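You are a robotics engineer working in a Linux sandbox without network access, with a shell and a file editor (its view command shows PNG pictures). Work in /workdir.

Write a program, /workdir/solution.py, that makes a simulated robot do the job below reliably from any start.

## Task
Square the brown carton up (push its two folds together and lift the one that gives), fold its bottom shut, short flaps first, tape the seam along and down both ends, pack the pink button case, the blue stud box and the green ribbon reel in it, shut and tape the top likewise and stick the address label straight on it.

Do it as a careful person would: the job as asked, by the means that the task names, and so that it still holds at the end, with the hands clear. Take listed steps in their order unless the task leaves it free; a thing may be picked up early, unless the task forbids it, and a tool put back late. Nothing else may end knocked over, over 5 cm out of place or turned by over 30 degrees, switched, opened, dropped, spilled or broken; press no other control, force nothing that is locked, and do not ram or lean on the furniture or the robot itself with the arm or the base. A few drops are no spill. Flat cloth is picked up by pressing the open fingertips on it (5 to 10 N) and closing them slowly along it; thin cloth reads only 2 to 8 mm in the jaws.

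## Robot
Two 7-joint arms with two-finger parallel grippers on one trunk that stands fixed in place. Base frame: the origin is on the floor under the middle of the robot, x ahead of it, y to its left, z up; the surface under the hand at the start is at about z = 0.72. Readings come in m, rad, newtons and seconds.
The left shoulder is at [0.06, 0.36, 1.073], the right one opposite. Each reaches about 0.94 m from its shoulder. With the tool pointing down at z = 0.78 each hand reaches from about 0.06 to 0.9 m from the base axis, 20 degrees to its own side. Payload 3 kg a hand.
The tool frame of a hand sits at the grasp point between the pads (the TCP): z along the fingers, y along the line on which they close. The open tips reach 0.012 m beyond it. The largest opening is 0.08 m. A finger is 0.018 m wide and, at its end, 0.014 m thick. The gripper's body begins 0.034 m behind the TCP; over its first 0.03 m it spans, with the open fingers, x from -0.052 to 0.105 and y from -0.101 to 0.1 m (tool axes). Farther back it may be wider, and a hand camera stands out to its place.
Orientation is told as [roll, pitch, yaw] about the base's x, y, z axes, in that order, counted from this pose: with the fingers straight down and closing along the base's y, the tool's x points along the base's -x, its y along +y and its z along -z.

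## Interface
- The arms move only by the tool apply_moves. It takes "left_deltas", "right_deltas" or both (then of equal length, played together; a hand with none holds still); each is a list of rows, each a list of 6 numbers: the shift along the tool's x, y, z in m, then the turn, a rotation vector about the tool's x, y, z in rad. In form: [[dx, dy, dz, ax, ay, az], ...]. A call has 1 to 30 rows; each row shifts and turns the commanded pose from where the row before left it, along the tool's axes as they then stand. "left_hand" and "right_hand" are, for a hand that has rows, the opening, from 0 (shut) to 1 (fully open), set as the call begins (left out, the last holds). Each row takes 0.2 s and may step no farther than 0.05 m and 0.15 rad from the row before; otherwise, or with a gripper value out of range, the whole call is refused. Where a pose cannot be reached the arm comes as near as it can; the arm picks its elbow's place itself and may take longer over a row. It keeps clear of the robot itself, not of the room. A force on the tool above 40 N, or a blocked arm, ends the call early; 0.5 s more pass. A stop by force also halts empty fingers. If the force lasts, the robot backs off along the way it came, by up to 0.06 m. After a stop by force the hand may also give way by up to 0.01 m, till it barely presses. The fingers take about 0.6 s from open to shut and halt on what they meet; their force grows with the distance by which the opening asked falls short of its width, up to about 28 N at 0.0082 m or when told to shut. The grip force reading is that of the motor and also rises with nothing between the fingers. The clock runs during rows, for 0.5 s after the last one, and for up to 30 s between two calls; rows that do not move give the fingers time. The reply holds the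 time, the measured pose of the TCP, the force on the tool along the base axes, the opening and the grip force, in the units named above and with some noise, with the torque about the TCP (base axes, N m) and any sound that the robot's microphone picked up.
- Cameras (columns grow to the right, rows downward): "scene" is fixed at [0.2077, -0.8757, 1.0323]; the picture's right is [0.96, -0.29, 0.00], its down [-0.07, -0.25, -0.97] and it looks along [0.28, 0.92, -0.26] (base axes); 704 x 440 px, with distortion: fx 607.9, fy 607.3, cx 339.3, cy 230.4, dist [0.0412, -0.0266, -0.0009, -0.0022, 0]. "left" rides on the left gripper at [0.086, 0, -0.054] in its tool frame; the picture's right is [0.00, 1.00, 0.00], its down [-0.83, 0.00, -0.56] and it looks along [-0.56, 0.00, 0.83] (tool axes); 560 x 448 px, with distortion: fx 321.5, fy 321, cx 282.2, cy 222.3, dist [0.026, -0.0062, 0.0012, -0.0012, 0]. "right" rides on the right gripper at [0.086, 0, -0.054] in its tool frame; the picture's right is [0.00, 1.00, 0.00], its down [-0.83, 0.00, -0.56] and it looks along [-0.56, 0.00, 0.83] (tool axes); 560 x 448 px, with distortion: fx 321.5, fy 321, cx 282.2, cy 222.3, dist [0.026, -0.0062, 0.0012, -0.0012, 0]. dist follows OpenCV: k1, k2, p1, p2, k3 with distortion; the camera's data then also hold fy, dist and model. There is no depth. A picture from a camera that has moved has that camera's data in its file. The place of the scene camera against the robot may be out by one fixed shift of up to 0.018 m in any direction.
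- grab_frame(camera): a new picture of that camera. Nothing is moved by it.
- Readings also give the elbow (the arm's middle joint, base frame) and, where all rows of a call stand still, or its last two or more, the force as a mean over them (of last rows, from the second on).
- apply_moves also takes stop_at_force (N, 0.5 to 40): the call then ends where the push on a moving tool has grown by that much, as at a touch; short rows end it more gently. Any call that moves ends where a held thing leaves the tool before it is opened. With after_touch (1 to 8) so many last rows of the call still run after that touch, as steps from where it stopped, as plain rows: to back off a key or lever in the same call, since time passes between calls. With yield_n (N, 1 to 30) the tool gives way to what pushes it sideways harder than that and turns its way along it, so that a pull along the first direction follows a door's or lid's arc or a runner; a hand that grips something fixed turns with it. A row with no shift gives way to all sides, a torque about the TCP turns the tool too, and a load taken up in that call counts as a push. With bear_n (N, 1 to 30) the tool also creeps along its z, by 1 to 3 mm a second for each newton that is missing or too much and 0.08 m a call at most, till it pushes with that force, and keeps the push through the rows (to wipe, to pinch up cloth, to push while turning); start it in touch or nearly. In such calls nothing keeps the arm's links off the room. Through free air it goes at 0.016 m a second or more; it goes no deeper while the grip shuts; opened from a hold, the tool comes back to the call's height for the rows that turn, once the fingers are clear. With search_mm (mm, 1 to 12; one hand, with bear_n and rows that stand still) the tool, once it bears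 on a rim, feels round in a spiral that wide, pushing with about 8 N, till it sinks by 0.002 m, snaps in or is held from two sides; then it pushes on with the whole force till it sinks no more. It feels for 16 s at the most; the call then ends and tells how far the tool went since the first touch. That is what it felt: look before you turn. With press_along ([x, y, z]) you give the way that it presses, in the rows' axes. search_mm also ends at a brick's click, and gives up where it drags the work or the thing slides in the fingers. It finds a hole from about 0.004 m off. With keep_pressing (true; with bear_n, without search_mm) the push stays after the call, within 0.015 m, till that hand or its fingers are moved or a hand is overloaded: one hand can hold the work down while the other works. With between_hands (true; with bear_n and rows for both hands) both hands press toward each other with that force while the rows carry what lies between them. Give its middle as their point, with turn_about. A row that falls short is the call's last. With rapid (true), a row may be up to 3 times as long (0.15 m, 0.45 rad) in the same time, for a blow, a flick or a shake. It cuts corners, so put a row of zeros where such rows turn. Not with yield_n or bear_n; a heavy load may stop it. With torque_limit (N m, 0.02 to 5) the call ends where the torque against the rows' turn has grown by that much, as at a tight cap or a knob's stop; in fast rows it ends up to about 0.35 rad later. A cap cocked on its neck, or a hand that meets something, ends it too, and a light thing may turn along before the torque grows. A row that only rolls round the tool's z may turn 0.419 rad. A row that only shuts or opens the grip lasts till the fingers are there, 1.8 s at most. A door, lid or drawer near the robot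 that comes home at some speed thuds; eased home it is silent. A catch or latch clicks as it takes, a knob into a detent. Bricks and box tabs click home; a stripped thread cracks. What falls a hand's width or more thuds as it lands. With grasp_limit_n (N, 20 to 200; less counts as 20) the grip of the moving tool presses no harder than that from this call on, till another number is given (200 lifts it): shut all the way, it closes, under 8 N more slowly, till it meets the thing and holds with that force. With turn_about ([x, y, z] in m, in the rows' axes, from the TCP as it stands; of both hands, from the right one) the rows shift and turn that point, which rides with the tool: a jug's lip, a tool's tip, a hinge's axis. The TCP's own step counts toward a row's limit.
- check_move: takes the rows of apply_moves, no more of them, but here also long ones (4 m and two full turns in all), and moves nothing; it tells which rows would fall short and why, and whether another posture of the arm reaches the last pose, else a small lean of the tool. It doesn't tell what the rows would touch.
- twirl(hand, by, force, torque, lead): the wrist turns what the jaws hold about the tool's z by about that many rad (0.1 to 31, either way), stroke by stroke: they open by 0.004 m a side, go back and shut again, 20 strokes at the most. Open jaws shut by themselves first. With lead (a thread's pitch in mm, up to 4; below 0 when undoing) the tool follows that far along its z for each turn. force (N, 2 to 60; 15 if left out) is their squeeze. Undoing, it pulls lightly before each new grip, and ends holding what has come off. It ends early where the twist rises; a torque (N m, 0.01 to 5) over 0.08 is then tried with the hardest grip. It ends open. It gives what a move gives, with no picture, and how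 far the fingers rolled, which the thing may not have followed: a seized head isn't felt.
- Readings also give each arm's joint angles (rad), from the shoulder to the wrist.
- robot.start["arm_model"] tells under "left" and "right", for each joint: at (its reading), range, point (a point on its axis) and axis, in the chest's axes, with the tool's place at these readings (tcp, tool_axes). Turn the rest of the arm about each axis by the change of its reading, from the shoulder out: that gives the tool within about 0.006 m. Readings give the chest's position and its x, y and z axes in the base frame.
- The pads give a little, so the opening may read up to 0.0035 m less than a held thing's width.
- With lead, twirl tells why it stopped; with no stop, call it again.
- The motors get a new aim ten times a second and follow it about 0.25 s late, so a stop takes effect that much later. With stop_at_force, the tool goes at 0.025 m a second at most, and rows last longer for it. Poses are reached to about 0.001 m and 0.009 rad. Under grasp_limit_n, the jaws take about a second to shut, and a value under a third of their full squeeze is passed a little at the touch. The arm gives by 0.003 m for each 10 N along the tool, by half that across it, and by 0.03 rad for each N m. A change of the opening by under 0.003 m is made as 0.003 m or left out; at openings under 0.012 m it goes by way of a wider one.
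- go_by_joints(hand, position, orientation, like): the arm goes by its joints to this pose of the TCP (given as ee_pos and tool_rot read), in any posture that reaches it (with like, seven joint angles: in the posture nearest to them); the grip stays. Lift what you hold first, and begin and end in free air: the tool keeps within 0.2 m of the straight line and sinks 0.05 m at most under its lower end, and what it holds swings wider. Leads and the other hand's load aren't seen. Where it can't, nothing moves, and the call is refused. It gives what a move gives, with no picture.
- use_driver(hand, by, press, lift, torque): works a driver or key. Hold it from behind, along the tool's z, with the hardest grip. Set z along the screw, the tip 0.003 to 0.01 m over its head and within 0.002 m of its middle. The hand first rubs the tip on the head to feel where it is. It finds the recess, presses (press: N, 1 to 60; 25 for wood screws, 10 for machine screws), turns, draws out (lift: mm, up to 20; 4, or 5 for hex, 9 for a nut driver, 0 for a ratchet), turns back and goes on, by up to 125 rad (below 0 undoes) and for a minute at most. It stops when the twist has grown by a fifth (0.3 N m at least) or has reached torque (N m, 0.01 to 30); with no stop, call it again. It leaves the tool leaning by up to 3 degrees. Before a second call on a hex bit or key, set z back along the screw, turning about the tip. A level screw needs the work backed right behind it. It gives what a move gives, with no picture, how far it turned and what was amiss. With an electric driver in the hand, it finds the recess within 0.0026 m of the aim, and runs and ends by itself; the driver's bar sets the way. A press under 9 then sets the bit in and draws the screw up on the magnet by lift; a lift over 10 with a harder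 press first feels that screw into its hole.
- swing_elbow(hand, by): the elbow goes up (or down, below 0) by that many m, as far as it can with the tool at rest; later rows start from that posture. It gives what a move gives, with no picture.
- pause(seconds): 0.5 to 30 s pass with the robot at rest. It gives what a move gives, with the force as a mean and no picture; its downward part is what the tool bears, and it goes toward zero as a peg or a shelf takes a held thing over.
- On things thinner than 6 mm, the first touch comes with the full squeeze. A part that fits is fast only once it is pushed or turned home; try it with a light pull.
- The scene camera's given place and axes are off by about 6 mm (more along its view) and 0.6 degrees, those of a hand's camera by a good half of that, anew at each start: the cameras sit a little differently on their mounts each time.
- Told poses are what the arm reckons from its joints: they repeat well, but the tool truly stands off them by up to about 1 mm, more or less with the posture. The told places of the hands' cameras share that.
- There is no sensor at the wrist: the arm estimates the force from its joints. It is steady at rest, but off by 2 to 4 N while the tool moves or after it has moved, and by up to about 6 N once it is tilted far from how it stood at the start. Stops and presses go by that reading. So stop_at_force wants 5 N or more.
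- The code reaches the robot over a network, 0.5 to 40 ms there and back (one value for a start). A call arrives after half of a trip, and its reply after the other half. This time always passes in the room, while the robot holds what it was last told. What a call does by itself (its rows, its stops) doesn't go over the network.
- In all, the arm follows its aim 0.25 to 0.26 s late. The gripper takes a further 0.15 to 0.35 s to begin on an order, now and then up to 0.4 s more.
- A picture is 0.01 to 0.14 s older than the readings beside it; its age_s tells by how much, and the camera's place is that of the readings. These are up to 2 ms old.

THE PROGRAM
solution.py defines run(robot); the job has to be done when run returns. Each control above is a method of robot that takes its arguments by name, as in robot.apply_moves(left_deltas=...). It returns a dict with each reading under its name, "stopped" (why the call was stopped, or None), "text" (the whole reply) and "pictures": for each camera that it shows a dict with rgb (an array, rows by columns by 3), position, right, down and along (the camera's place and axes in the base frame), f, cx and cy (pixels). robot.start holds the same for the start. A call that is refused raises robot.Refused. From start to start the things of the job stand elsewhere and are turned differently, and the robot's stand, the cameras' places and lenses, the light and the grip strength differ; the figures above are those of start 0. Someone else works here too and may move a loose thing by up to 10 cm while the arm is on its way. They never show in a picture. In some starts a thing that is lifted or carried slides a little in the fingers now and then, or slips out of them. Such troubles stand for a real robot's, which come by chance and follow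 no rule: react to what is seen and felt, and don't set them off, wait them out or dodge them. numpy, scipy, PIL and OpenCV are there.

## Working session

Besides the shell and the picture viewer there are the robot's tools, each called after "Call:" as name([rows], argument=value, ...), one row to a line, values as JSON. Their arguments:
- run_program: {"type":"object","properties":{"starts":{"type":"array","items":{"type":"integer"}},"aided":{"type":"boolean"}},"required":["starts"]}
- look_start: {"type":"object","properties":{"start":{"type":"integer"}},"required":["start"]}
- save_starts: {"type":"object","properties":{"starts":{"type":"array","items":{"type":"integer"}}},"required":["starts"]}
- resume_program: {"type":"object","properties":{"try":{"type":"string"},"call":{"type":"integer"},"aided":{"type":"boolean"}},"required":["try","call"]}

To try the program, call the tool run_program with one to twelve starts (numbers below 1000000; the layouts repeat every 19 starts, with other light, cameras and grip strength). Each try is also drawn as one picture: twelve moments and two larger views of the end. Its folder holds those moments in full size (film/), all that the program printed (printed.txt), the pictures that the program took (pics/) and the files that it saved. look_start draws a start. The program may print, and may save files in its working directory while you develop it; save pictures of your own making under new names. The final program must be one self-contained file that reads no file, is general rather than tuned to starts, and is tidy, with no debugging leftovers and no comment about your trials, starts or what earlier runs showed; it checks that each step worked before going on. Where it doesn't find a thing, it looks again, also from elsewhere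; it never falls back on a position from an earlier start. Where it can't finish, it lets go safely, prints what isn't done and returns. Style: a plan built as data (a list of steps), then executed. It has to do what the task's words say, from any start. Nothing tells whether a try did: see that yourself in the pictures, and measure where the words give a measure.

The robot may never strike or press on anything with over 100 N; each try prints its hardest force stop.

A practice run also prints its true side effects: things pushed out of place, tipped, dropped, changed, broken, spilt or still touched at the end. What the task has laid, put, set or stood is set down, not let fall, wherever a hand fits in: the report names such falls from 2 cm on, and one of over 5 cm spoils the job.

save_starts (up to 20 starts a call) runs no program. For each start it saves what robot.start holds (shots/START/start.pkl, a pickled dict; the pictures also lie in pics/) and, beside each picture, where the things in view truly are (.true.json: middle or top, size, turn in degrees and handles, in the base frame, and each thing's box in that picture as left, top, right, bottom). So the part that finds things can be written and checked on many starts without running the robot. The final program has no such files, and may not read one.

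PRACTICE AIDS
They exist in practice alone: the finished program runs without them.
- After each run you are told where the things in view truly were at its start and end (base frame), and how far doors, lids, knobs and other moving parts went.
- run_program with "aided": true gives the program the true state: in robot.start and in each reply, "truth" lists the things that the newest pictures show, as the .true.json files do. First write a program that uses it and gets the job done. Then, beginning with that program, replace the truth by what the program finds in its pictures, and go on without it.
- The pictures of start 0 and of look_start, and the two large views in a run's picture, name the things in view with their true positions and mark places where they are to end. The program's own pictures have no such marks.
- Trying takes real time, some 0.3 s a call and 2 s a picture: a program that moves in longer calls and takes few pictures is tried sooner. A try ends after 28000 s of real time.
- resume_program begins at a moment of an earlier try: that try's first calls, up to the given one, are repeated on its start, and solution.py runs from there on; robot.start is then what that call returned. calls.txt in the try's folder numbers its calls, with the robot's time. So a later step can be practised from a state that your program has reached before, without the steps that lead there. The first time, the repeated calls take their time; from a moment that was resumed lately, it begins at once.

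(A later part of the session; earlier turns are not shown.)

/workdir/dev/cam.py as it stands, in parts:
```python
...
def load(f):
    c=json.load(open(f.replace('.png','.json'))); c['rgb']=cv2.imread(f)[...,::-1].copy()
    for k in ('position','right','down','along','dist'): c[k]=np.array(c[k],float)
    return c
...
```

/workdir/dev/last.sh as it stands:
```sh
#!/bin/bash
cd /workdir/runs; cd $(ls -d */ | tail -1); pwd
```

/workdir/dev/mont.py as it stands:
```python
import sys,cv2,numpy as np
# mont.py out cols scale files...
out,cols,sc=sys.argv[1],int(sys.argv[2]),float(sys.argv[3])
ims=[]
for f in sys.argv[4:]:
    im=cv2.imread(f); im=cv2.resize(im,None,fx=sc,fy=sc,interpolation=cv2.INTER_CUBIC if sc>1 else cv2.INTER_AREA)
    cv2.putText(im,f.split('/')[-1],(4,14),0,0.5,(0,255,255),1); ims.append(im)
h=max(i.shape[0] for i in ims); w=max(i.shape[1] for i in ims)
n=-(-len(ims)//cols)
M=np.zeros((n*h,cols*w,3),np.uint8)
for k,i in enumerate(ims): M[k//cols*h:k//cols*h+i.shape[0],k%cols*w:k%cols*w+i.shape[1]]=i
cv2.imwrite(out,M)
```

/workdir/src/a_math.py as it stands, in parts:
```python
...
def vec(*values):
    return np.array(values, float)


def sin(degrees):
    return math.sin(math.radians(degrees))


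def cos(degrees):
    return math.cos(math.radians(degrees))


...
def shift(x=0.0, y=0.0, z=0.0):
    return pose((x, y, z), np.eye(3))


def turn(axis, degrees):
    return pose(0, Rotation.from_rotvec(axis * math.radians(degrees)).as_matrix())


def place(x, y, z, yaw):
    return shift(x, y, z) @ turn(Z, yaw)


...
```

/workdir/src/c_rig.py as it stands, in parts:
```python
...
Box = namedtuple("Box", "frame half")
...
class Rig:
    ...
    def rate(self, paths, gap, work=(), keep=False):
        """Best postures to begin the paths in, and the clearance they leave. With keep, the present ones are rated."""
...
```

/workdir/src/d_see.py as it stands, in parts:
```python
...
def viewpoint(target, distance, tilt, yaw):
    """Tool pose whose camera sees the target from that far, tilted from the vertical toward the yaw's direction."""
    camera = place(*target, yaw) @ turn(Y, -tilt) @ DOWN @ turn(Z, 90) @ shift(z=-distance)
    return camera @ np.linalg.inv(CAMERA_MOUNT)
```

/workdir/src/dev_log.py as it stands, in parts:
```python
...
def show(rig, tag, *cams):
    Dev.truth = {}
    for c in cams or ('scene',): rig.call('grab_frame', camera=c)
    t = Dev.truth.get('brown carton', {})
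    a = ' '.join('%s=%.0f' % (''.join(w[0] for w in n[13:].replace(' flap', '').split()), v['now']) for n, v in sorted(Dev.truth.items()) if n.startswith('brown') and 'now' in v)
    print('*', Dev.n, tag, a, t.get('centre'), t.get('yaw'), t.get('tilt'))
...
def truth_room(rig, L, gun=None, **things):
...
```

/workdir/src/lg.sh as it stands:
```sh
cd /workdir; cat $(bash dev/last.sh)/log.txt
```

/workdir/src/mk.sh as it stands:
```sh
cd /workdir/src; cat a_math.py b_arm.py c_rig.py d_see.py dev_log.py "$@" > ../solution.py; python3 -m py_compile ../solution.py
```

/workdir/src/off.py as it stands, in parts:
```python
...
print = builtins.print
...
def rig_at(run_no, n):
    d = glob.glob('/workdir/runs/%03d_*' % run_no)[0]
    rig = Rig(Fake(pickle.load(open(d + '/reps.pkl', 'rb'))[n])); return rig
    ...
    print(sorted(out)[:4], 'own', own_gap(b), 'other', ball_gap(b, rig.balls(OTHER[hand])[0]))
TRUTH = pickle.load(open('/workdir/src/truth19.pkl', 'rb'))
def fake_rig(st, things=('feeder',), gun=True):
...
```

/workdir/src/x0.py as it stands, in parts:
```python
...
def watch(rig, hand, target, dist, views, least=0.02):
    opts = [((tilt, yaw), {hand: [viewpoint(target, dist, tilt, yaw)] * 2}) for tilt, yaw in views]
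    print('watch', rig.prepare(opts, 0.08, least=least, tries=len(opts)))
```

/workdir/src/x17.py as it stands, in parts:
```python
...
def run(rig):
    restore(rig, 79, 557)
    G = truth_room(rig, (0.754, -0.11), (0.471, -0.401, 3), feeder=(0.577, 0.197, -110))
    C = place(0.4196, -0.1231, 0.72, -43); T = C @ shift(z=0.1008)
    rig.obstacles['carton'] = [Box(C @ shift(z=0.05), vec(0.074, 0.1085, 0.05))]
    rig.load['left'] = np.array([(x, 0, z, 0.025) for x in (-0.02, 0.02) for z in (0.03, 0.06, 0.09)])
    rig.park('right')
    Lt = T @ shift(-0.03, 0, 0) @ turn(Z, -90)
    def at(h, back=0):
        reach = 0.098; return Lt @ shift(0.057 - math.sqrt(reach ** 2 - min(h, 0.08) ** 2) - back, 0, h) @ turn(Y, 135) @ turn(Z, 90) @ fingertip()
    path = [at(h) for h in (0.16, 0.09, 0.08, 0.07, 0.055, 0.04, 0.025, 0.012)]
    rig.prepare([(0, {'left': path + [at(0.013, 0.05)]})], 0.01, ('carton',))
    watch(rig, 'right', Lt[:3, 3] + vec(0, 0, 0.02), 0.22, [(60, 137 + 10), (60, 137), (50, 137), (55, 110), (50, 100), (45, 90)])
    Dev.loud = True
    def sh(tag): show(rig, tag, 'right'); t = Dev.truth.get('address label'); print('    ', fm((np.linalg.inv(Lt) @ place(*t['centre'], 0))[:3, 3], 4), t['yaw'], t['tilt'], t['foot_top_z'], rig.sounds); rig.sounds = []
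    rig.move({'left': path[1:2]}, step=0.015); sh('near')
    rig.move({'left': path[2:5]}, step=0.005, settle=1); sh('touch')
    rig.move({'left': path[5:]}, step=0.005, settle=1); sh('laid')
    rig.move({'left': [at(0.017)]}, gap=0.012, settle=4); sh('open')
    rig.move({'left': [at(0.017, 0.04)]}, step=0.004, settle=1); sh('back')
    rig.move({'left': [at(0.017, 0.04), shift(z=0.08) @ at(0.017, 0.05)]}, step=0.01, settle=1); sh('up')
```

Call:
resume_program(try="079_start8", call=557, aided=true)

```text
start 8: the program ran to its end; ended at 1021 s after 10 calls; force stops 0; side effects: order label is still touched; picture: runs/080_start8/film.png
truly, at the start (base frame, m): brown carton middle [0.363, -0.041, 0.722], turned -88.0 degrees; pink button case middle [0.306, 0.15, 0.735], turned 86.0 degrees; brown carton inside top [0.321, -0.042, 0.793], turned -88.0 degrees; blue stud box middle [0.434, 0.137, 0.736], turned -11.0 degrees; green ribbon reel middle [0.577, -0.101, 0.734], turned -7.0 degrees; address label middle [0.553, 0.198, 0.795], turned -106.0 degrees; label feeder middle [0.578, 0.191, 0.757], turned -106.0 degrees; brown carton back top flap middle [0.452, -0.177, 0.731], turned to 0.0 degrees (shut 90.0, open 0.0); leaflet middle [0.743, -0.11, 0.853], turned -90.0 degrees; brown carton back wall middle [0.368, -0.181, 0.731], turned to 178.0 degrees (shut 90.0, open 0.0); brown carton front top flap middle [0.447, -0.038, 0.722], turned to 0.0 degrees (shut 90.0, open 0.0); brown carton left top flap middle [0.441, -0.003, 0.728], turned to 0.0 degrees (shut 90.0, open 0.0); red tape gun middle [0.467, -0.401, 0.749], turned 3.0 degrees; brown carton left wall middle [0.362, -0.006, 0.728], turned to 2.0 degrees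 (shut 90.0, open 0.0); brown carton back bottom flap middle [0.285, -0.184, 0.731], turned to 0.0 degrees (shut 90.0, open 0.0); brown carton front bottom flap middle [0.279, -0.044, 0.722], turned to 0.0 degrees (shut 90.0, open 0.0)
truly, at the end (base frame, m): brown carton middle [0.472, -0.172, 0.77], turned -133.0 degrees; address label middle [0.381, -0.121, 0.946], turned 137.0 degrees; brown carton back top flap middle [0.392, -0.099, 0.818], turned to 90.3 degrees (shut 90.0, open 0.0); brown carton front top flap middle [0.446, -0.148, 0.818], turned to 90.3 degrees (shut 90.0, open 0.0); brown carton left top flap middle [0.468, -0.072, 0.814], turned to 90.0 degrees (shut 90.0, open 0.0); brown carton right top flap middle [0.37, -0.175, 0.814], turned to 90.0 degrees (shut 90.0, open 0.0); brown carton left wall middle [0.493, -0.046, 0.77], turned to 89.2 degrees (shut 90.0, open 0.0); brown carton right wall middle [0.346, -0.201, 0.77], turned to 89.2 degrees (shut 90.0, open 0.0); leaflet middle [0.754, -0.109, 0.853], turned -90.0 degrees; red tape gun middle [0.471, -0.401, 0.749], turned 3.0 degrees; blue thread cone middle [0.502, -0.56, 0.774], turned -90.0 degrees; label feeder middle [0.577, 0.197, 0.757], turned -110.0 degrees; red thread cone middle [0.582, -0.518, 0.774], turned -90.0 degrees; rubber pad middle [0.412, -0.522, 0.724], turned -90.0 degrees; yellow thread cone middle [0.582, -0.603, 0.774], turned -90.0 degrees
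truly, parts that move: brown carton back top flap turns from 90 (shut) to 0 (open) degrees: 0 at the start, 0 to 90.3 on the way, 90.3 at the end; brown carton back wall turns from 90 (shut) to 0 (open) degrees: 178 at the start, 90.8 to 178 on the way, 90.8 at the end; brown carton front top flap turns from 90 (shut) to 0 (open) degrees: 0 at the start, 0 to 90.3 on the way, 90.3 at the end; brown carton left top flap turns from 90 (shut) to 0 (open) degrees: 0 at the start, 0 to 90 on the way, 90 at the end; brown carton left wall turns from 90 (shut) to 0 (open) degrees: 2 at the start, 2 to 89.2 on the way, 89.2 at the end; brown carton back bottom flap turns from 90 (shut) to 0 (open) degrees: 0 at the start, 0 to 90 on the way, 90 at the end; brown carton front bottom flap turns from 90 (shut) to 0 (open) degrees: 0 at the start, 0 to 0 on the way, 0 at the end; brown carton right top flap turns from 90 (shut) to 0 (open) degrees: 90 at the start, 90 to 90 on the way, 90 at the end
```

```bash
bash /workdir/src/lg.sh; cd /workdir; D=$(bash dev/last.sh); python3 dev/mont.py /tmp/m.png 3 0.85 $(ls $D/pics/*right.png | tail -6)
```

```text
TROUBLE 567 there is no room for the hands
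```

View /tmp/m.png

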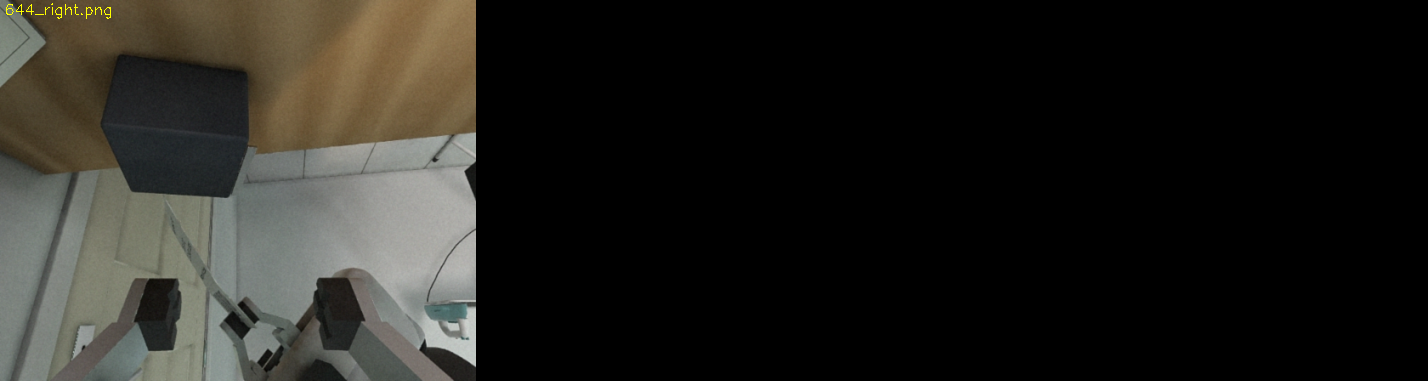

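```bash
cd /workdir/src; python3 - <<'E'
s=open('x17.py').read()
s=s.replace("""watch(rig, 'right', Lt[:3, 3] + vec(0, 0, 0.02), 0.22, [(60, 137 + 10), (60, 137), (50, 137), (55, 110), (50, 100), (45, 90)])""","""watch(rig, 'right', Lt[:3, 3] + vec(0, 0, 0.02), 0.33, [(t, y) for y in (115, 100, 85, 70, 50) for t in (65, 55)])""")
s=s.replace("show(rig, tag, 'right')","show(rig, tag, 'right', 'scene')")
open('x17.py','w').write(s)
E
bash mk.sh x0.py x17.py; cat > /tmp/t.py <<'E'
exec(open('/workdir/src/off.py').read())
rig=rig_at(80,567);G = truth_room(rig, (0.754, -0.11), (0.471, -0.401, 3), feeder=(0.577, 0.197, -110))
C = place(0.4196, -0.1231, 0.72, -43); T = C @ shift(z=0.1008);Lt = T @ shift(-0.03, 0, 0) @ turn(Z, -90)
rig.obstacles['carton'] = [Box(C @ shift(z=0.05), vec(0.074, 0.1085, 0.05))]
for y in (115,100,85,70,50): print(y,[round(rig.rate({'right':[viewpoint(Lt[:3,3]+vec(0,0,.02),0.33,t,y)]*2},0.08)[0],3) for t in (65,55)])
E
python3 /tmp/t.py
```

```text
115 [np.float64(0.109), np.float64(0.076)]
100 [np.float64(0.136), np.float64(0.102)]
85 [np.float64(-0.017), np.float64(0.111)]
70 [-1.0, -1.0]
50 [-1.0, -1.0]
```

Call:
resume_program(try="079_start8", call=557, aided=true)

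```text
start 8: the program ran to its end; ended at 1041 s after 31 calls; force stops 0; side effects: none; picture: runs/081_start8/film.png
truly, at the start (base frame, m): brown carton middle [0.363, -0.041, 0.722], turned -88.0 degrees; pink button case middle [0.306, 0.15, 0.735], turned 86.0 degrees; brown carton inside top [0.321, -0.042, 0.793], turned -88.0 degrees; blue stud box middle [0.434, 0.137, 0.736], turned -11.0 degrees; green ribbon reel middle [0.577, -0.101, 0.734], turned -7.0 degrees; address label middle [0.553, 0.198, 0.795], turned -106.0 degrees; label feeder middle [0.578, 0.191, 0.757], turned -106.0 degrees; brown carton back top flap middle [0.452, -0.177, 0.731], turned to 0.0 degrees (shut 90.0, open 0.0); leaflet middle [0.743, -0.11, 0.853], turned -90.0 degrees; brown carton back wall middle [0.368, -0.181, 0.731], turned to 178.0 degrees (shut 90.0, open 0.0); brown carton front top flap middle [0.447, -0.038, 0.722], turned to 0.0 degrees (shut 90.0, open 0.0); brown carton left top flap middle [0.441, -0.003, 0.728], turned to 0.0 degrees (shut 90.0, open 0.0); red tape gun middle [0.467, -0.401, 0.749], turned 3.0 degrees; brown carton left wall middle [0.362, -0.006, 0.728], turned to 2.0 degrees (shut 90.0, open 0.0); brown carton back bottom flap middle [0.285, -0.184, 0.731], turned to 0.0 degrees (shut 90.0, open 0.0); brown carton front bottom flap middle [0.279, -0.044, 0.722], turned to 0.0 degrees (shut 90.0, open 0.0)
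truly, at the end (base frame, m): brown carton middle [0.473, -0.172, 0.77], turned -133.0 degrees; address label middle [0.401, -0.1, 0.82], turned 137.0 degrees; brown carton back top flap middle [0.393, -0.099, 0.818], turned to 90.2 degrees (shut 90.0, open 0.0); brown carton front top flap middle [0.447, -0.147, 0.818], turned to 90.3 degrees (shut 90.0, open 0.0); brown carton left wall middle [0.493, -0.045, 0.77], turned to 89.2 degrees (shut 90.0, open 0.0); brown carton back wall middle [0.367, -0.074, 0.77], turned to 90.8 degrees (shut 90.0, open 0.0); brown carton right top flap middle [0.371, -0.174, 0.814], turned to 90.0 degrees (shut 90.0, open 0.0); brown carton left bottom flap middle [0.469, -0.071, 0.725], turned to 89.7 degrees (shut 90.0, open 0.0); brown carton front bottom flap middle [0.447, -0.147, 0.722], turned to 90.0 degrees (shut 90.0, open 0.0); red tape gun middle [0.471, -0.401, 0.749], turned 3.0 degrees; brown carton right wall middle [0.347, -0.2, 0.77], turned to 89.2 degrees (shut 90.0, open 0.0); label feeder middle [0.577, 0.197, 0.757], turned -110.0 degrees; leaflet middle [0.754, -0.109, 0.853], turned -90.0 degrees; red thread cone middle [0.582, -0.518, 0.774], turned -90.0 degrees; blue thread cone middle [0.502, -0.56, 0.774], turned -90.0 degrees; rubber pad middle [0.412, -0.522, 0.724], turned -90.0 degrees
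truly, parts that move: brown carton back top flap turns from 90 (shut) to 0 (open) degrees: 0 at the start, 0 to 90.3 on the way, 90.2 at the end; brown carton back wall turns from 90 (shut) to 0 (open) degrees: 178 at the start, 90.8 to 178 on the way, 90.8 at the end; brown carton front top flap turns from 90 (shut) to 0 (open) degrees: 0 at the start, 0 to 90.3 on the way, 90.3 at the end; brown carton left top flap turns from 90 (shut) to 0 (open) degrees: 0 at the start, 0 to 0 on the way, 0 at the end; brown carton left wall turns from 90 (shut) to 0 (open) degrees: 2 at the start, 2 to 89.2 on the way, 89.2 at the end; brown carton back bottom flap turns from 90 (shut) to 0 (open) degrees: 0 at the start, 0 to 0 on the way, 0 at the end; brown carton front bottom flap turns from 90 (shut) to 0 (open) degrees: 0 at the start, 0 to 90 on the way, 90 at the end; brown carton left bottom flap turns from 90 (shut) to 0 (open) degrees: 89.7 at the start, 89.7 to 89.7 on the way, 89.7 at the end
```

```bash
bash /workdir/src/lg.sh; cd /workdir; D=$(bash dev/last.sh); python3 dev/mont.py /tmp/m.png 3 0.85 $(ls $D/pics/*right.png | tail -6)
```

```text
watch (65, 115)
  [571] l p=0.402 -0.096 0.919 e=-0.8 0.4 0.1 F=1.8 -0.6 -0.3 g=0.0004
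* 573 near bt=90 bw=91 fb=90 ft=90 lb=90 lw=89 rt=90 rw=89 [0.472, -0.172, 0.77] -133.0 90
     0.0248 0.0003 0.0562 137.0 55 [0.832, 0.922] []
  [574] l p=0.420 -0.078 0.884 e=0.0 0.7 0.1 F=2.3 -1.9 -2.7 g=0.0004
* 576 touch bt=90 bw=91 fb=90 ft=90 lb=90 lw=89 rt=90 rw=89 [0.472, -0.172, 0.77] -133.0 90
     0.0107 0.0008 0.0322 137.0 36 [0.819, 0.887] []
  [577] l p=0.431 -0.067 0.843 e=-0.0 -0.1 2.1 F=1.0 -2.4 4.9 g=0.0004
* 579 laid bt=90 bw=91 fb=90 ft=90 lb=90 lw=89 rt=90 rw=89 [0.473, -0.172, 0.77] -133.0 90
     0.0014 0.0004 0.0122 137.0 1 [0.819, 0.847] []
  [580] l p=0.431 -0.067 0.847 e=0.5 0.3 0.5 F=2.1 -2.1 -1.9 g=0.0125
* 582 open bt=90 bw=91 fb=90 ft=90 lb=90 lw=89 rt=90 rw=89 [0.473, -0.172, 0.77] -133.0 90
     -0.0007 0.0012 0.0122 137.0 7 [0.819, 0.846] []
  [583] l p=0.457 -0.038 0.847 e=-0.3 0.2 0.6 F=2.1 -1.7 0.2 g=0.0125
* 585 back bt=90 bw=91 fb=90 ft=90 lb=90 lw=89 rt=90 rw=89 [0.473, -0.172, 0.77] -133.0 90
     -0.0042 0.0006 -0.0008 137.0 0 [0.819, 0.821] []
  [586] l p=0.465 -0.031 0.927 e=0.3 0.1 0.4 F=1.5 -1.1 -1.7 g=0.0125
* 588 up bt=90 bw=91 fb=90 ft=90 lb=90 lw=89 rt=90 rw=89 [0.473, -0.172, 0.77] -133.0 90
     -0.0042 0.0006 -0.0008 137.0 0 [0.819, 0.821] []
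```

View /tmp/m.png

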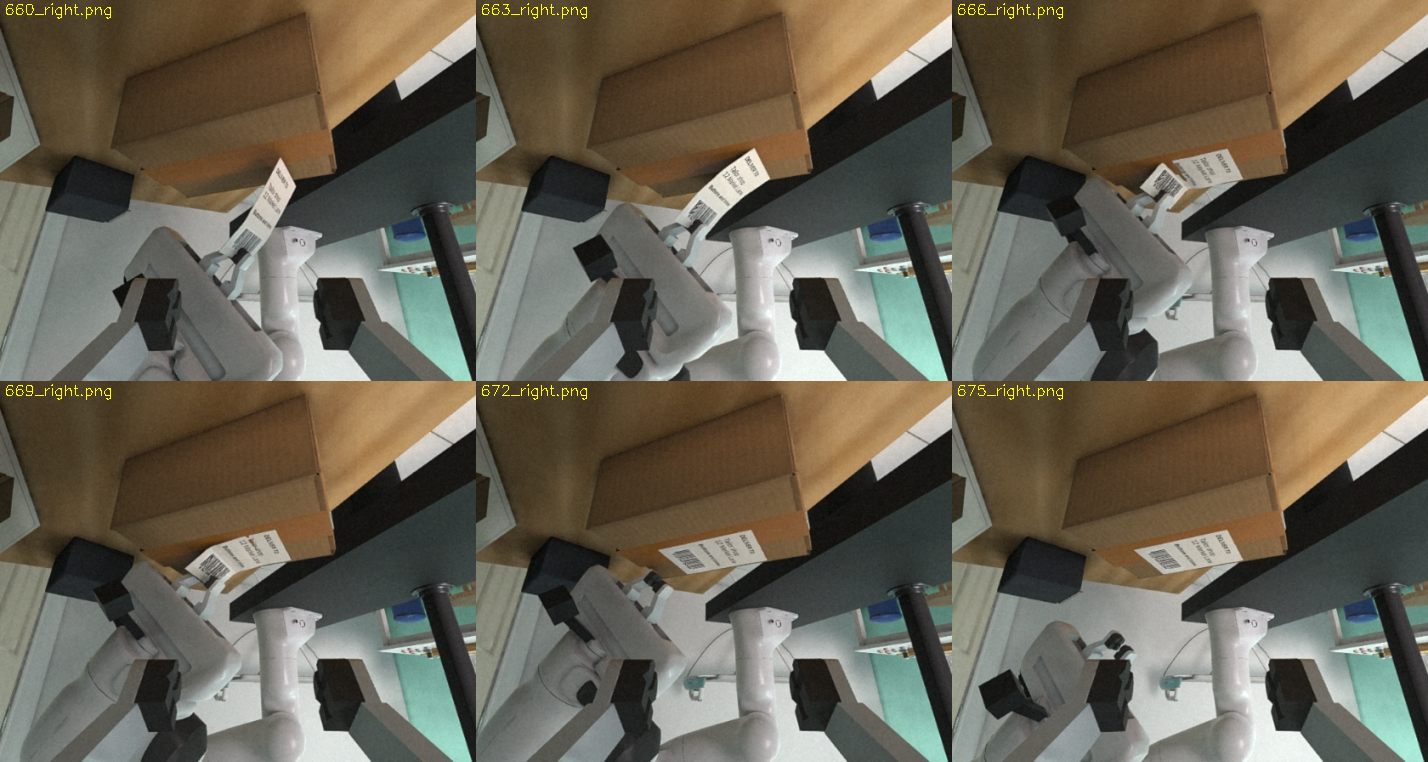

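```bash
cd /workdir; cat dev/e11.py dev/e12.py; cat dev/lib0.py | head -60
```

```text
def square(b, c, Rc):
    W = lambda a, u, z: c + Rc @ V(a, u, z)
    def L(u, z, tilt): return tip(W(0, u, z), Rc @ rot(X, -tilt) @ rpy(0, 0, -90), -0.009)
    def Rr(u, z, tilt): return tip(W(0, u, z), Rc @ rot(X, tilt) @ rpy(0, 0, -90), 0.009)
    def arc(a, r, off=0.0, tilt=20):
        t = math.radians(a); return Rr(-0.105 - r * math.cos(t) - off * math.sin(t), 0.0035 + r * math.sin(t) - off * math.cos(t), tilt)
    b.path(left=[L(0.115, 0.15, 8), L(0.115, 0.02, 8)], right=[Rr(-0.256, 0.15, 20), Rr(-0.256, 0.02, 20)], lh=0.6, rh=0.6)
    b.path(left=[L(0.115, 0.004, 8)], right=[Rr(-0.256, 0.0084, 20)], step=0.005, hold=1)
    b.path(left=[L(0.100, 0.002, 8)], right=[Rr(-0.240, 0.008, 20)], step=0.004, hold=1); print(b.force('left'), b.force('right'))
    b.path(left=[L(0.100, 0.003, 8), L(0.101, 0.003, 8), L(0.103, 0.004, 8), L(0.105, 0.004, 8)], right=[arc(5, 0.135), arc(10, 0.136), arc(20, 0.139), arc(30, 0.140)], step=0.004, hold=1); b.show(30, 'right')
    b.path(left=[L(0.104, 0.009, 22)], right=[arc(40, 0.140)], step=0.004, hold=1); b.show(40, 'right')
    b.path(left=[L(0.108, 0.009, 22)], right=[arc(a, 0.14) for a in (50, 60, 70, 80, 90)], step=0.006, hold=1); b.show(90, 'right', 'scene')
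    b.path(left=[L(0.112, 0.02, 22), L(0.16, 0.25, 0)], hold=1)
    b.path(right=[arc(a, 0.138, 0, 20 - (a - 90) / 3) for a in (100, 110, 120, 130, 134)], step=0.006, hold=1); b.show(135, 'right', 'scene')
    b.path(right=[arc(a, 0.16, 0, 5) for a in (125, 105, 90)] + [arc(90, 0.25, 0, 5)], step=0.01, hold=3); b.show('back', 'right', 'scene')
def run(robot):
    b = Bot(robot); b.quiet = True
    b.show('start', 'left', 'right', 'scene'); t = b.truth['brown carton']
    square(b, V(*t['centre'][:2], 0.72), rot(Z, t['yaw'] + 90))
    t = b.truth['brown carton']; R0c = rot(Z, t['yaw'] + 90); c0 = V(*t['centre'][:2], 0.72 + 0.105) - Y * 0.005
    def both(c, ph, off):
        R = R0c @ rot(Y, ph); e = R @ rot(Y, -45) @ Z
        return [palm(c + R @ V(0, sg * 0.1085, 0), -sg * R[:, 1], e, 20, 1, off) for sg in (1, -1)]
    def seq(L): return dict(left=[x[0] for x in L], right=[x[1] for x in L])
    up = lambda d: V(0, 0, d)
    b.go('right', c0 + V(0.05, -0.2, 0.2), rpy(0, 0, -60)); b.go('left', c0 + V(0.05, 0.2, 0.2))
    P = both(c0 + up(0.12) + X * 0.05, 45, 0.05)
    b.joints('right', *P[1], like=[-0.38, 0.08, 0.54, 2.6, 1.67, 0.72, -0.01]); b.path(left=[P[0]])
    b.path(**seq([both(c0 + up(0.03), 0, 0.03), both(c0, 0, 0.015)]), lh=0.6, rh=0.6)
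    def st(tag):
        print(tag, b.last['t'], b.force('left'), b.force('right')); return b.force('left')[1] - b.force('right')[1] > 16
    def mv(c, ph, **kw):
        q = globals()['print']; globals()['print'] = lambda *a: None
        b.path(**seq([both(c, ph, -0.006)]), **kw); globals()['print'] = q
    mv(c0, 0, step=0.003, hold=1); st('squeeze')
    mv(c0 + up(0.065), 0, step=0.01, hold=1); st('up')
    for ph in (10, 20, 30, 45, 60, 75, 90):
        mv(c0 + up(0.065) + X * ph / 3000, ph, turn=0.07, hold=1)
        if not st(('ph', ph)): break
    b.show(ph, 'left', 'right', 'scene'); box_pose(b)
def square(b, c, Rc):
    W = lambda a, u, z: c + Rc @ V(a, u, z)
    def L(u, z, tilt): return tip(W(0, u, z), Rc @ rot(X, -tilt) @ rpy(0, 0, -90), -0.009)
    def Rr(u, z, tilt): return tip(W(0, u, z), Rc @ rot(X, tilt) @ rpy(0, 0, -90), 0.009)
    def arc(a, r, off=0.0, tilt=20):
        t = math.radians(a); return Rr(-0.105 - r * math.cos(t) - off * math.sin(t), 0.0035 + r * math.sin(t) - off * math.cos(t), tilt)
    b.path(left=[L(0.115, 0.15, 8), L(0.115, 0.02, 8)], right=[Rr(-0.256, 0.15, 20), Rr(-0.256, 0.02, 20)], lh=0.6, rh=0.6)
    b.path(left=[L(0.115, 0.004, 8)], right=[Rr(-0.256, 0.0084, 20)], step=0.005, hold=1)
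    b.path(left=[L(0.100, 0.002, 8)], right=[Rr(-0.240, 0.008, 20)], step=0.004, hold=1); print(b.force('left'), b.force('right'))
    b.path(left=[L(0.100, 0.003, 8), L(0.101, 0.003, 8), L(0.103, 0.004, 8), L(0.105, 0.004, 8)], right=[arc(5, 0.135), arc(10, 0.136), arc(20, 0.139), arc(30, 0.140)], step=0.004, hold=1); b.show(30, 'right')
    b.path(left=[L(0.104, 0.009, 22)], right=[arc(40, 0.140)], step=0.004, hold=1); b.show(40, 'right')
    b.path(left=[L(0.108, 0.009, 22)], right=[arc(a, 0.14) for a in (50, 60, 70, 80, 90)], step=0.006, hold=1); b.show(90, 'right', 'scene')
    b.path(left=[L(0.112, 0.02, 22), L(0.16, 0.25, 0)], hold=1)
    b.path(right=[arc(a, 0.138, 0, 20 - (a - 90) / 3) for a in (100, 110, 120, 130, 134)], step=0.006, hold=1); b.show(135, 'right', 'scene')
    b.path(right=[arc(a, 0.16, 0, 5) for a in (125, 105, 90)] + [arc(90, 0.25, 0, 5)], step=0.01, hold=3); b.show('back', 'right', 'scene')
def run(robot):
    b = Bot(robot); b.quiet = True
    b.show('start', 'left', 'right', 'scene'); t = b.truth['brown carton']
    c = V(*t['centre'][:2], 0.72); Rc = rot(Z, t['yaw'] + 90); g = V(*b.truth['red tape gun']['centre'][:2], 0.72)
    c2 = V(0.37, g[1] + 0.345, 0.72)
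    def hands(c, Rc, z): return dict(left=[tip(c + Rc @ V(0, 0.05, z - 0.003), Rc @ rpy(0, 0, -90))], right=[tip(c + Rc @ V(0, -0.2, z), Rc @ rpy(0, 0, -90))])
    b.path(**hands(c, Rc, 0.15), lh=0.6, rh=0.6); b.path(**hands(c, Rc, 0.03)); b.path(**hands(c, Rc, 0.009), step=0.005)
    b.path(**hands(c2, np.eye(3), 0.009), step=0.01, turn=0.04); b.path(**hands(c2, np.eye(3), 0.12)); b.show('dragged', 'left', 'right'); print(c2); t = b.truth['brown carton']
    square(b, V(*t['centre'][:2], 0.72), rot(Z, t['yaw'] + 90))
    t = b.truth['brown carton']; R0c = rot(Z, t['yaw'] + 90); c0 = V(*t['centre'][:2], 0.72 + 0.105) - Y * 0.005
    def both(c, ph, off):
        R = R0c @ rot(Y, ph); e = R @ rot(Y, -45) @ Z
        return [palm(c + R @ V(0, sg * 0.1085, 0), -sg * R[:, 1], e, 20, 1, off) for sg in (1, -1)]
    def seq(L): return dict(left=[x[0] for x in L], right=[x[1] for x in L])
    up = lambda d: V(0, 0, d)
    b.go('right', c0 + V(0.05, -0.2, 0.2), rpy(0, 0, -60)); b.go('left', c0 + V(0.05, 0.2, 0.2))
    P = both(c0 + up(0.12) + X * 0.05, 45, 0.05)
    b.joints('right', *P[1], like=[-0.38, 0.08, 0.54, 2.6, 1.67, 0.72, -0.01]); b.path(left=[P[0]])
    b.path(**seq([both(c0 + up(0.03), 0, 0.03), both(c0, 0, 0.015)]), lh=0.6, rh=0.6)
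    def st(tag):
        print(tag, b.last['t'], b.force('left'), b.force('right')); return b.force('left')[1] - b.force('right')[1] > 16
    def mv(c, ph, **kw):
        q = globals()['print']; globals()['print'] = lambda *a: None
        b.path(**seq([both(c, ph, -0.006)]), **kw); globals()['print'] = q
    mv(c0, 0, step=0.003, hold=1); st('squeeze')
    mv(c0 + up(0.065), 0, step=0.01, hold=1); st('up')
    for ph in (10, 20, 30, 45, 60, 75, 90):
        mv(c0 + up(0.065) + X * ph / 3000, ph, turn=0.07, hold=1)
        if not st(('ph', ph)): break
    b.show(ph, 'left', 'right', 'scene'); box_pose(b)
import math, time, json, pickle
import numpy as np
import cv2
from scipy.spatial.transform import Rotation as Rot
np.set_printoptions(precision=4, suppress=True, linewidth=160)
LOG = open("log.txt", "w")
def print(*a):
    LOG.write(" ".join(str(x) for x in a) + "\n"); LOG.flush()
R0 = np.diag([-1.0, 1.0, -1.0])
def V(*a): return np.array(a, float)
def unit(v):
    v = np.asarray(v, float); return v / np.linalg.norm(v)
def rot(axis, deg): return Rot.from_rotvec(unit(axis) * math.radians(deg)).as_matrix()
def rpy(r, p, y): return Rot.from_euler('xyz', [r, p, y], degrees=True).as_matrix() @ R0
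def frame(z, x):
    z = unit(z); x = unit(np.asarray(x, float) - z * np.dot(x, z))
    return np.column_stack([x, np.cross(z, x), z])
def look(eye, target, xdir):
    """tool pose whose camera sits at eye and looks at target"""
    a = unit(np.asarray(target) - eye)
    C = frame(a, xdir)
    R = C @ rot([0, 1, 0], 34.1)
    return np.asarray(eye) - R @ V(0.086, 0, -0.054), R

class Bot:
    def __init__(s, robot):
        s.r = robot; s.last = robot.start; s.n = 0
        s.cmd = {h: s.pose(h) for h in ('left', 'right')}
        s.truth = {}
    def pose(s, h):
        return np.array(s.last[h + '_ee_pos'], float), Rot.from_euler('xyz', s.last[h + '_tool_rot']).as_matrix() @ R0
    def force(s, h): return np.array(s.last[h + '_wrist_force'])
    def note(s, rep):
        s.last = rep; s.n += 1
        for t in rep.get('truth', []) or []: s.truth[t['name']] = t
        return rep
    def path(s, left=None, right=None, lh=None, rh=None, step=0.04, turn=0.13, hold=0, **kw):
        ways = {h: w for h, w in (('left', left), ('right', right)) if w is not None}
        n = max(len(w) for w in ways.values())
        cur = {h: s.cmd[h] for h in ways}
        seq = {h: [] for h in ways}
        for i in range(n):
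            tg = {h: w[min(i, len(w) - 1)] for h, w in ways.items()}
            k = 1
            for h in ways:
                k = max(k, math.ceil(np.linalg.norm(tg[h][0] - cur[h][0]) / step - 1e-6), math.ceil(Rot.from_matrix(cur[h][1].T @ tg[h][1]).magnitude() / turn - 1e-6))
            for h in ways:
                rv = Rot.from_matrix(cur[h][1].T @ tg[h][1]).as_rotvec()
                for j in range(1, k + 1):
                    seq[h].append((cur[h][0] + (tg[h][0] - cur[h][0]) * j / k, cur[h][1] @ Rot.from_rotvec(rv * j / k).as_matrix()))
                cur[h] = tg[h]
        for h in ways: seq[h] += [seq[h][-1]] * hold
        N = len(next(iter(seq.values())))
        for a in range(0, N, 30):
            args = dict(kw)
            for h in ways:
                rows = []; p, R = s.cmd[h]
                for q, Q in seq[h][a:a + 30]:
                    rows.append([float(v) for v in np.r_[R.T @ (q - p), Rot.from_matrix(R.T @ Q).as_rotvec()]]); p, R = q, Q
                args[h + '_deltas'] = rows; s.cmd[h] = (p, R)
```

```bash
cd /workdir/src; cat x2.py x3.py x4.py x7.py x12.py
```

```text
@guarded
def run(rig):
    restore(rig, 53, 208); Dev.loud = True
    G = truth_room(rig, (0.743, -0.11), (0.467, -0.401, 3), pink=(0.301, 0.167, 93), blue=(0.436, 0.146, -21), reel=(0.577, -0.101, 0), feeder=(0.578, 0.195, -110))
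    C = place(0.4295, -0.0995, 0.72, 3.8); rig.obstacles['carton'] = [Box(C @ shift(z=0.085), vec(0.075, 0.11, 0.085))]
    def at(x, ph, lift):
        return place(x, -0.0995, 0.72 + lift + 0.0845 * abs(cos(ph)) + 0.0735 * abs(sin(ph)), 3.8) @ turn(Y, ph)
    opts = []
    for x1 in (0.42,):
      for a0 in (-65, -75, -85):
        pt = (-0.05, 0.056)
        L = [palms(at(0.4295, 0, 0.1), pt, a0, -0.03), palms(at(0.4295, 0, 0), pt, a0, -0.02), palms(at(0.4295, 0, 0), pt, a0, 0.005)] + [palms(at(0.4295 + (x1 - 0.4295) * ph / 90, ph, 0.012), pt, a0, 0.005) for ph in range(0, 91, 10)] + [palms(at(x1, 90, 0), pt, a0, 0.005), palms(at(x1, 90, 0), pt, a0, -0.02), palms(at(x1, 90, 0.12), pt, a0, -0.02)]
        opts.append((L, series(L))); print(x1, a0, rig.hand_gap(series(L), 0.01, ('carton',)))
    L = rig.prepare(opts, 0.01, ('carton',))
    rig.move(series(L[:2]), gap=0.014, step=0.02); rig.move(series(L[2:3]), step=0.004, settle=1); show(rig, 'squeezed', 'left', 'scene')
    rig.move(series(L[3:-3]), step=0.01, angle=0.07); show(rig, 'turned', 'left', 'scene')
    rig.move(series(L[-3:-1]), step=0.004); rig.move(series(L[-1:])); show(rig, 'free', 'left', 'right', 'scene')
    rig.obstacles['carton'] = [Box(at(0.42, 90, 0), vec(0.075, 0.11, 0.086))]
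    rig.park('right'); rig.park('left')
    opts = []
    for az in (-30, -15, 0):
      for cam in (90, -90):
        def grip(c, back=0.0, az=az, cam=cam): return {'left': c @ shift(-0.0717, 0, -0.0845 + 0.012) @ turn(X, -az) @ turn(Z, cam) @ shift(z=-back)}
        c0 = at(0.42, 90, 0)
        L = [grip(shift(z=0.03) @ c0, 0.07), grip(c0, 0.04), grip(c0)] + [grip(at(0.42 + 0.01 * (ph - 90) / 90, ph, 0.02)) for ph in range(90, 181, 10)] + [grip(at(0.43, 180, 0)), grip(at(0.43, 180, 0), 0.06)]
        opts.append((L, series(L))); print(az, cam, rig.hand_gap(series(L), 0.03, ('carton',)), rig.rate(series(L), 0.03, ('carton',))[0])
    L = rig.prepare(opts, 0.03, ('carton',))
    rig.move(series(L[:2]), gap=0.03); show(rig, 'before', 'left'); rig.move(series(L[2:3]), step=0.01); rig.set_gap(['left'], 0.0); show(rig, 'pinched', 'left', 'scene')
    rig.move(series(L[3:8]), step=0.012, angle=0.07); show(rig, 'half', 'left', 'scene')
    rig.move(series(L[8:-2]), step=0.012, angle=0.07); show(rig, 'turned', 'left', 'scene')
    rig.move(series(L[-2:-1]), step=0.004, settle=1); show(rig, 'down', 'left', 'scene'); rig.set_gap(['left'], 0.03); rig.move(series(L[-1:])); show(rig, 'free', 'left', 'scene')
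def wall_frame(C, side, height):
    long = side in (0, 180)
    return C @ turn(Z, side) @ shift(0.072 if long else 0.105, 0, height - (0 if long else 0.004))
def on_flap(angle, r, off):
    return shift(-r * sin(angle) + off * cos(angle), 0, r * cos(angle) + off * sin(angle))
@guarded
def run(rig):
    restore(rig, 54, 253); Dev.loud = True
    G = truth_room(rig, (0.743, -0.11), (0.467, -0.401, 3), pink=(0.301, 0.167, 93), blue=(0.436, 0.146, -21), reel=(0.577, -0.101, 0), feeder=(0.578, 0.195, -110))
    C = place(0.430, -0.108, 0.72, 3.8); rig.obstacles['carton'] = [Box(C @ shift(z=0.085), vec(0.075, 0.11, 0.085))]
    def short(h, a, r, off, roll=0):
        W = wall_frame(C, 90 * SIDE[h], 0.099)
        return W @ on_flap(a, r, off) @ turn(Y, roll) @ turn(Z, -90 * SIDE[h]) @ DOWN @ fingertip(0, -0.04 * SIDE[h])
    P = [(0, 0.13, -0.015), (0, 0.05, -0.015)] + [(a, 0.05, -0.002) for a in range(0, -106, -15)]
    B = [(-90, 0.055, -0.002), (-60, 0.06, -0.005), (-30, 0.09, -0.01), (-20, 0.14, -0.01)]
    paths = {h: [short(h, *p) for p in P + B] for h in HANDS}
    rig.prepare([(0, paths)], 0.08, ('carton',))
    rig.move({h: paths[h][:2] for h in HANDS}, gap=0.08, step=0.02); show(rig, 'in', 'left', 'scene')
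    rig.move({h: paths[h][2:len(P)] for h in HANDS}, step=0.01); rig.wait(5); show(rig, 'out', 'left', 'right', 'scene')
    rig.move({h: paths[h][len(P):] for h in HANDS}, step=0.015); rig.wait(2); show(rig, 'free', 'left', 'right', 'scene')
    def long(h, a, r, off):
        side, lean = (180, 35) if h == 'left' else (0, 45)
        return wall_frame(C, side, 0.099) @ on_flap(a, r, off) @ turn(Y, lean) @ turn(Z, side) @ DOWN @ fingertip(0.009 if h == 'left' else -0.009)
    P = [(0, 0.14, -0.005), (0, 0.055, -0.025)] + [(a, 0.052, -0.002) for a in range(0, -106, -15)]
    paths = {h: [long(h, *p) for p in P + B] for h in HANDS}
    rig.obstacles['carton'] = [Box(C @ shift(z=0.085), vec(0.075, 0.11, 0.085)), Box(C @ shift(z=0.12), vec(0.07, 0.17, 0.03))]
    rig.prepare([(0, paths)], 0.048, ('carton',))
    rig.move({h: paths[h][:2] for h in HANDS}, gap=0.048, step=0.02); show(rig, 'in', 'left', 'scene')
    rig.move({h: paths[h][2:len(P)] for h in HANDS}, step=0.01); rig.wait(5); show(rig, 'out', 'left', 'right', 'scene')
    rig.move({h: paths[h][len(P):] for h in HANDS}, step=0.015); rig.wait(2); show(rig, 'free', 'left', 'right', 'scene')
    rig.park('right'); rig.park('left'); show(rig, 'parked', 'scene')
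def wall_frame(C, side, height):
    long = side in (0, 180)
    return C @ turn(Z, side) @ shift(0.072 if long else 0.105, 0, height - (0 if long else 0.004))
def on_flap(angle, r, off):
    return shift(-r * sin(angle) + off * cos(angle), 0, r * cos(angle) + off * sin(angle))
@guarded
def run(rig):
    restore(rig, 55, 271); Dev.loud = True
    G = truth_room(rig, (0.743, -0.11), (0.467, -0.401, 3), pink=(0.301, 0.167, 93), blue=(0.436, 0.146, -21), reel=(0.577, -0.101, 0), feeder=(0.578, 0.195, -110))
    C = place(0.430, -0.108, 0.72, 3.8); rig.obstacles['carton'] = [Box(C @ shift(z=0.085), vec(0.075, 0.11, 0.085))]
    B = [(-90, 0.055, -0.002), (-60, 0.06, -0.005), (-30, 0.09, -0.01), (-20, 0.14, -0.01)]
    def long(h, a, r, off):
        side, lean = (180, 35) if h == 'left' else (0, 45)
        return wall_frame(C, side, 0.099) @ on_flap(a, r, off) @ turn(Y, lean) @ turn(Z, side) @ DOWN @ fingertip(0.009 if h == 'left' else -0.009)
    P = [(0, 0.14, -0.005), (0, 0.055, -0.025)] + [(a, 0.052, -0.002) for a in range(0, -106, -15)]
    paths = {h: [long(h, *p) for p in P + B] for h in HANDS}
    rig.obstacles['carton'] = [Box(C @ shift(z=0.085), vec(0.075, 0.11, 0.085)), Box(C @ shift(z=0.12), vec(0.07, 0.17, 0.03))]
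    rig.prepare([(0, paths)], 0.048, ('carton',))
    rig.move({h: paths[h][:2] for h in HANDS}, gap=0.048, step=0.02); show(rig, 'in', 'left', 'scene')
    rig.move({h: paths[h][2:len(P)] for h in HANDS}, step=0.01); rig.wait(5); show(rig, 'out', 'left', 'right', 'scene')
    rig.move({h: paths[h][len(P):] for h in HANDS}, step=0.015); rig.wait(2); show(rig, 'free', 'left', 'right', 'scene')
    rig.park('right'); rig.park('left'); show(rig, 'parked', 'scene')
@guarded
def run(rig):
    restore(rig, 60, 336); Dev.loud = True
    G = truth_room(rig, (0.743, -0.11), (0.467, -0.401, 3), feeder=(0.578, 0.195, -110), reel=(0.577, -0.101, 0))
    C = place(0.431, -0.112, 0.72, 3.8); hand = 'left'
    rig.obstacles['carton'] = carton_boxes(C, 0.099, -62, -60)
    P = lambda x, z: C @ shift(x, 0, z) @ turn(Y, 15) @ DOWN @ fingertip()
    path = [P(-0.04, 0.2), P(-0.04, 0.08), P(-0.06 - 0.06, 0.08), P(-0.1, 0.08), P(-0.1, 0.22)]
    rig.prepare([(0, {hand: path})], 0.08, ('carton',), least=-0.03); rig.move({hand: path}, gap=0.08, step=0.01); show(rig, 'dragged', 'left', 'scene')
    t = Dev.truth['brown carton']; C = place(*t['centre'][:2], 0.72, t['yaw'] + 90) @ shift(-0.0717, -0.0035)
    rig.obstacles['carton'] = carton_boxes(C, 0.099, -62, -60)
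    O, half = rig.obstacles['reel'][0]; opts = []
    for a in range(0, 360, 20):
        for pitch in (25, 12, 0):
            grip = shift(z=half[2] - 0.022) @ turn(Y, pitch) @ DOWN @ fingertip(); Oa = O @ turn(Z, a)
            opts.append(((Oa, grip, pitch), {hand: [shift(z=0.17) @ Oa @ grip, Oa @ grip]}))
    O, grip, pitch = rig.prepare(opts, 0.08, ('reel',), least=-0.005); print(yaw_of(O), pitch)
    rig.move({hand: [shift(z=0.03) @ O @ grip]}, gap=0.08); rig.move({hand: [O @ grip]}, step=0.01, settle=1); rig.set_gap([hand], 0.0); show(rig, 'gripped', hand)
    rig.move({hand: [shift(z=0.2) @ O @ grip]}); del rig.obstacles['reel']
    rig.load[hand] = np.c_[carry(np.linalg.inv(grip), [(0, 0, 0)]), [.032]]
    opts = []
    for a in (0, 180):
        T = lambda z, a=a: C @ shift(0, 0.003, 0.0075 + half[2] + z) @ turn(Z, a) @ shift(-0.03) @ turn(Y, 25 - pitch) @ grip
        opts.append((T, {hand: [T(0.17), T(0.0)]}))
    T = rig.prepare(opts, 0.056, ('carton',), least=-0.05)
    rig.move({hand: [T(0.07)]}, step=0.02, settle=1); show(rig, 'over', hand, 'scene')
    print('stopped', rig.move({hand: [T(0.0)]}, step=0.004, stop_at_force=6), (rig.measured(hand) - T(0))[:3, 3]); show(rig, 'down', hand, 'scene')
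    print(Dev.truth.get('green ribbon reel'))
    rig.set_gap([hand], 0.062); rig.load[hand] = NOTHING; show(rig, 'let go', hand); print(Dev.truth.get('green ribbon reel'))
    rig.move({hand: [T(0.2)]}, step=0.02); show(rig, 'up', hand, 'scene')
SURVEY = {"left": [((0.47, 0.08, TABLE), 0.46, 12, 0), ((0.52, 0.0, TABLE), 0.42, 25, -85), ((0.72, -0.15, 0.8), 0.45, 50, -35), ((0.55, 0.0, TABLE), 0.42, 12, -150)],
          "right": [((0.47, -0.42, TABLE), 0.46, 12, 0), ((0.52, -0.2, TABLE), 0.42, 25, 85), ((0.72, -0.25, 0.8), 0.45, 50, 15), ((0.55, -0.3, TABLE), 0.42, 12, 150)]}
@guarded
def run(rig):
    rig.obstacles['unknown'] = [Box(shift(0.7, 0, 0.6), vec(0.5, 1.2, 0.25)), Box(shift(0.94, -0.5, 0.8), vec(0.2, 0.7, 0.2))]
    rig.park('left', 'right')
    for hand, views in SURVEY.items():
        for v in views:
            rig.prepare([(0, {hand: [viewpoint(*v)]})], 0.08); rig.call('grab_frame', camera=hand)
        rig.park(hand)
    rig.call('grab_frame', camera='scene')
    pickle.dump(Dev.truth, open('truth.pkl', 'wb'))
```

```bash
cd /workdir; python3 - <<'E'
import pickle,numpy as np,math
import matplotlib
E
python3 - <<'E'
import pickle,numpy as np,math,cv2
T=pickle.load(open('/workdir/src/truth19.pkl','rb'))
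S=340
def px(p): return (int((0.35-p[1])*S),int((0.9-p[0])*S))
def box(im,c,yaw,hx,hy,col,th=-1):
    a=math.radians(yaw); R=np.array([[math.cos(a),-math.sin(a)],[math.sin(a),math.cos(a)]])
    P=np.array([px(np.array(c[:2])+R@np.array([sx*hx,sy*hy])) for sx,sy in ((1,1),(1,-1),(-1,-1),(-1,1))])
    cv2.fillPoly(im,[P],col) if th<0 else cv2.polylines(im,[P],True,col,th)
ims=[]
for s in range(19):
    t=T[s]; im=np.full((int(0.78*S),int(1.12*S),3),255,np.uint8); L=t['leaflet']['centre']
    box(im,(L[0]-0.2,L[1]-0.6),0,0.29,1.01,(220,235,245))
    box(im,L,t['leaflet']['yaw'],0.21,0.096,(180,180,180))
    c=t['brown carton']; a=math.radians(c['yaw']+90); cc=np.array(c['centre'][:2])+np.array([math.sin(a),-math.cos(a)])*0.07
    box(im,cc,c['yaw']+90,0.118,0.175,(60,120,170))
    for n,col in (('pink button case',(200,120,255)),('blue stud box',(255,0,0)),('green ribbon reel',(0,160,0)),('label feeder',(60,60,60)),('address label',(230,230,230)),('red tape gun',(0,0,255))):
        o=t[n]; box(im,o['centre'],o['yaw'],o['size'][0]/2,o['size'][1]/2,col,1 if 'gun' in n else -1)
    for x,y in ((-0.161,-0.408),(-0.241,-0.45),(-0.161,-0.493)): cv2.circle(im,px((L[0]+x,L[1]+y)),9,(0,200,200),-1)
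    cv2.line(im,px((0.17,0.35)),px((0.17,-0.8)),(0,0,0),1); cv2.line(im,px((0.12,0)),px((0.9,0)),(200,200,200),1); cv2.line(im,px((0.12,-0.36)),px((0.17,-0.36)),(0,0,0),2)
    cv2.putText(im,'%d L %.3f %.2f %d'%(s,L[0],L[1],t['leaflet']['yaw']),(5,15),0,0.45,(0,0,0),1); cv2.rectangle(im,(0,0),(im.shape[1]-1,im.shape[0]-1),(0,0,0),1); ims.append(im)
ims.append(ims[0]*0)
cv2.imwrite('/tmp/m.png',np.vstack([np.hstack(ims[k:k+4]) for k in range(0,20,4)]))
E
```

```text
Traceback (most recent call last):
  File "<stdin>", line 2, in <module>
ModuleNotFoundError: No module named 'matplotlib'
```

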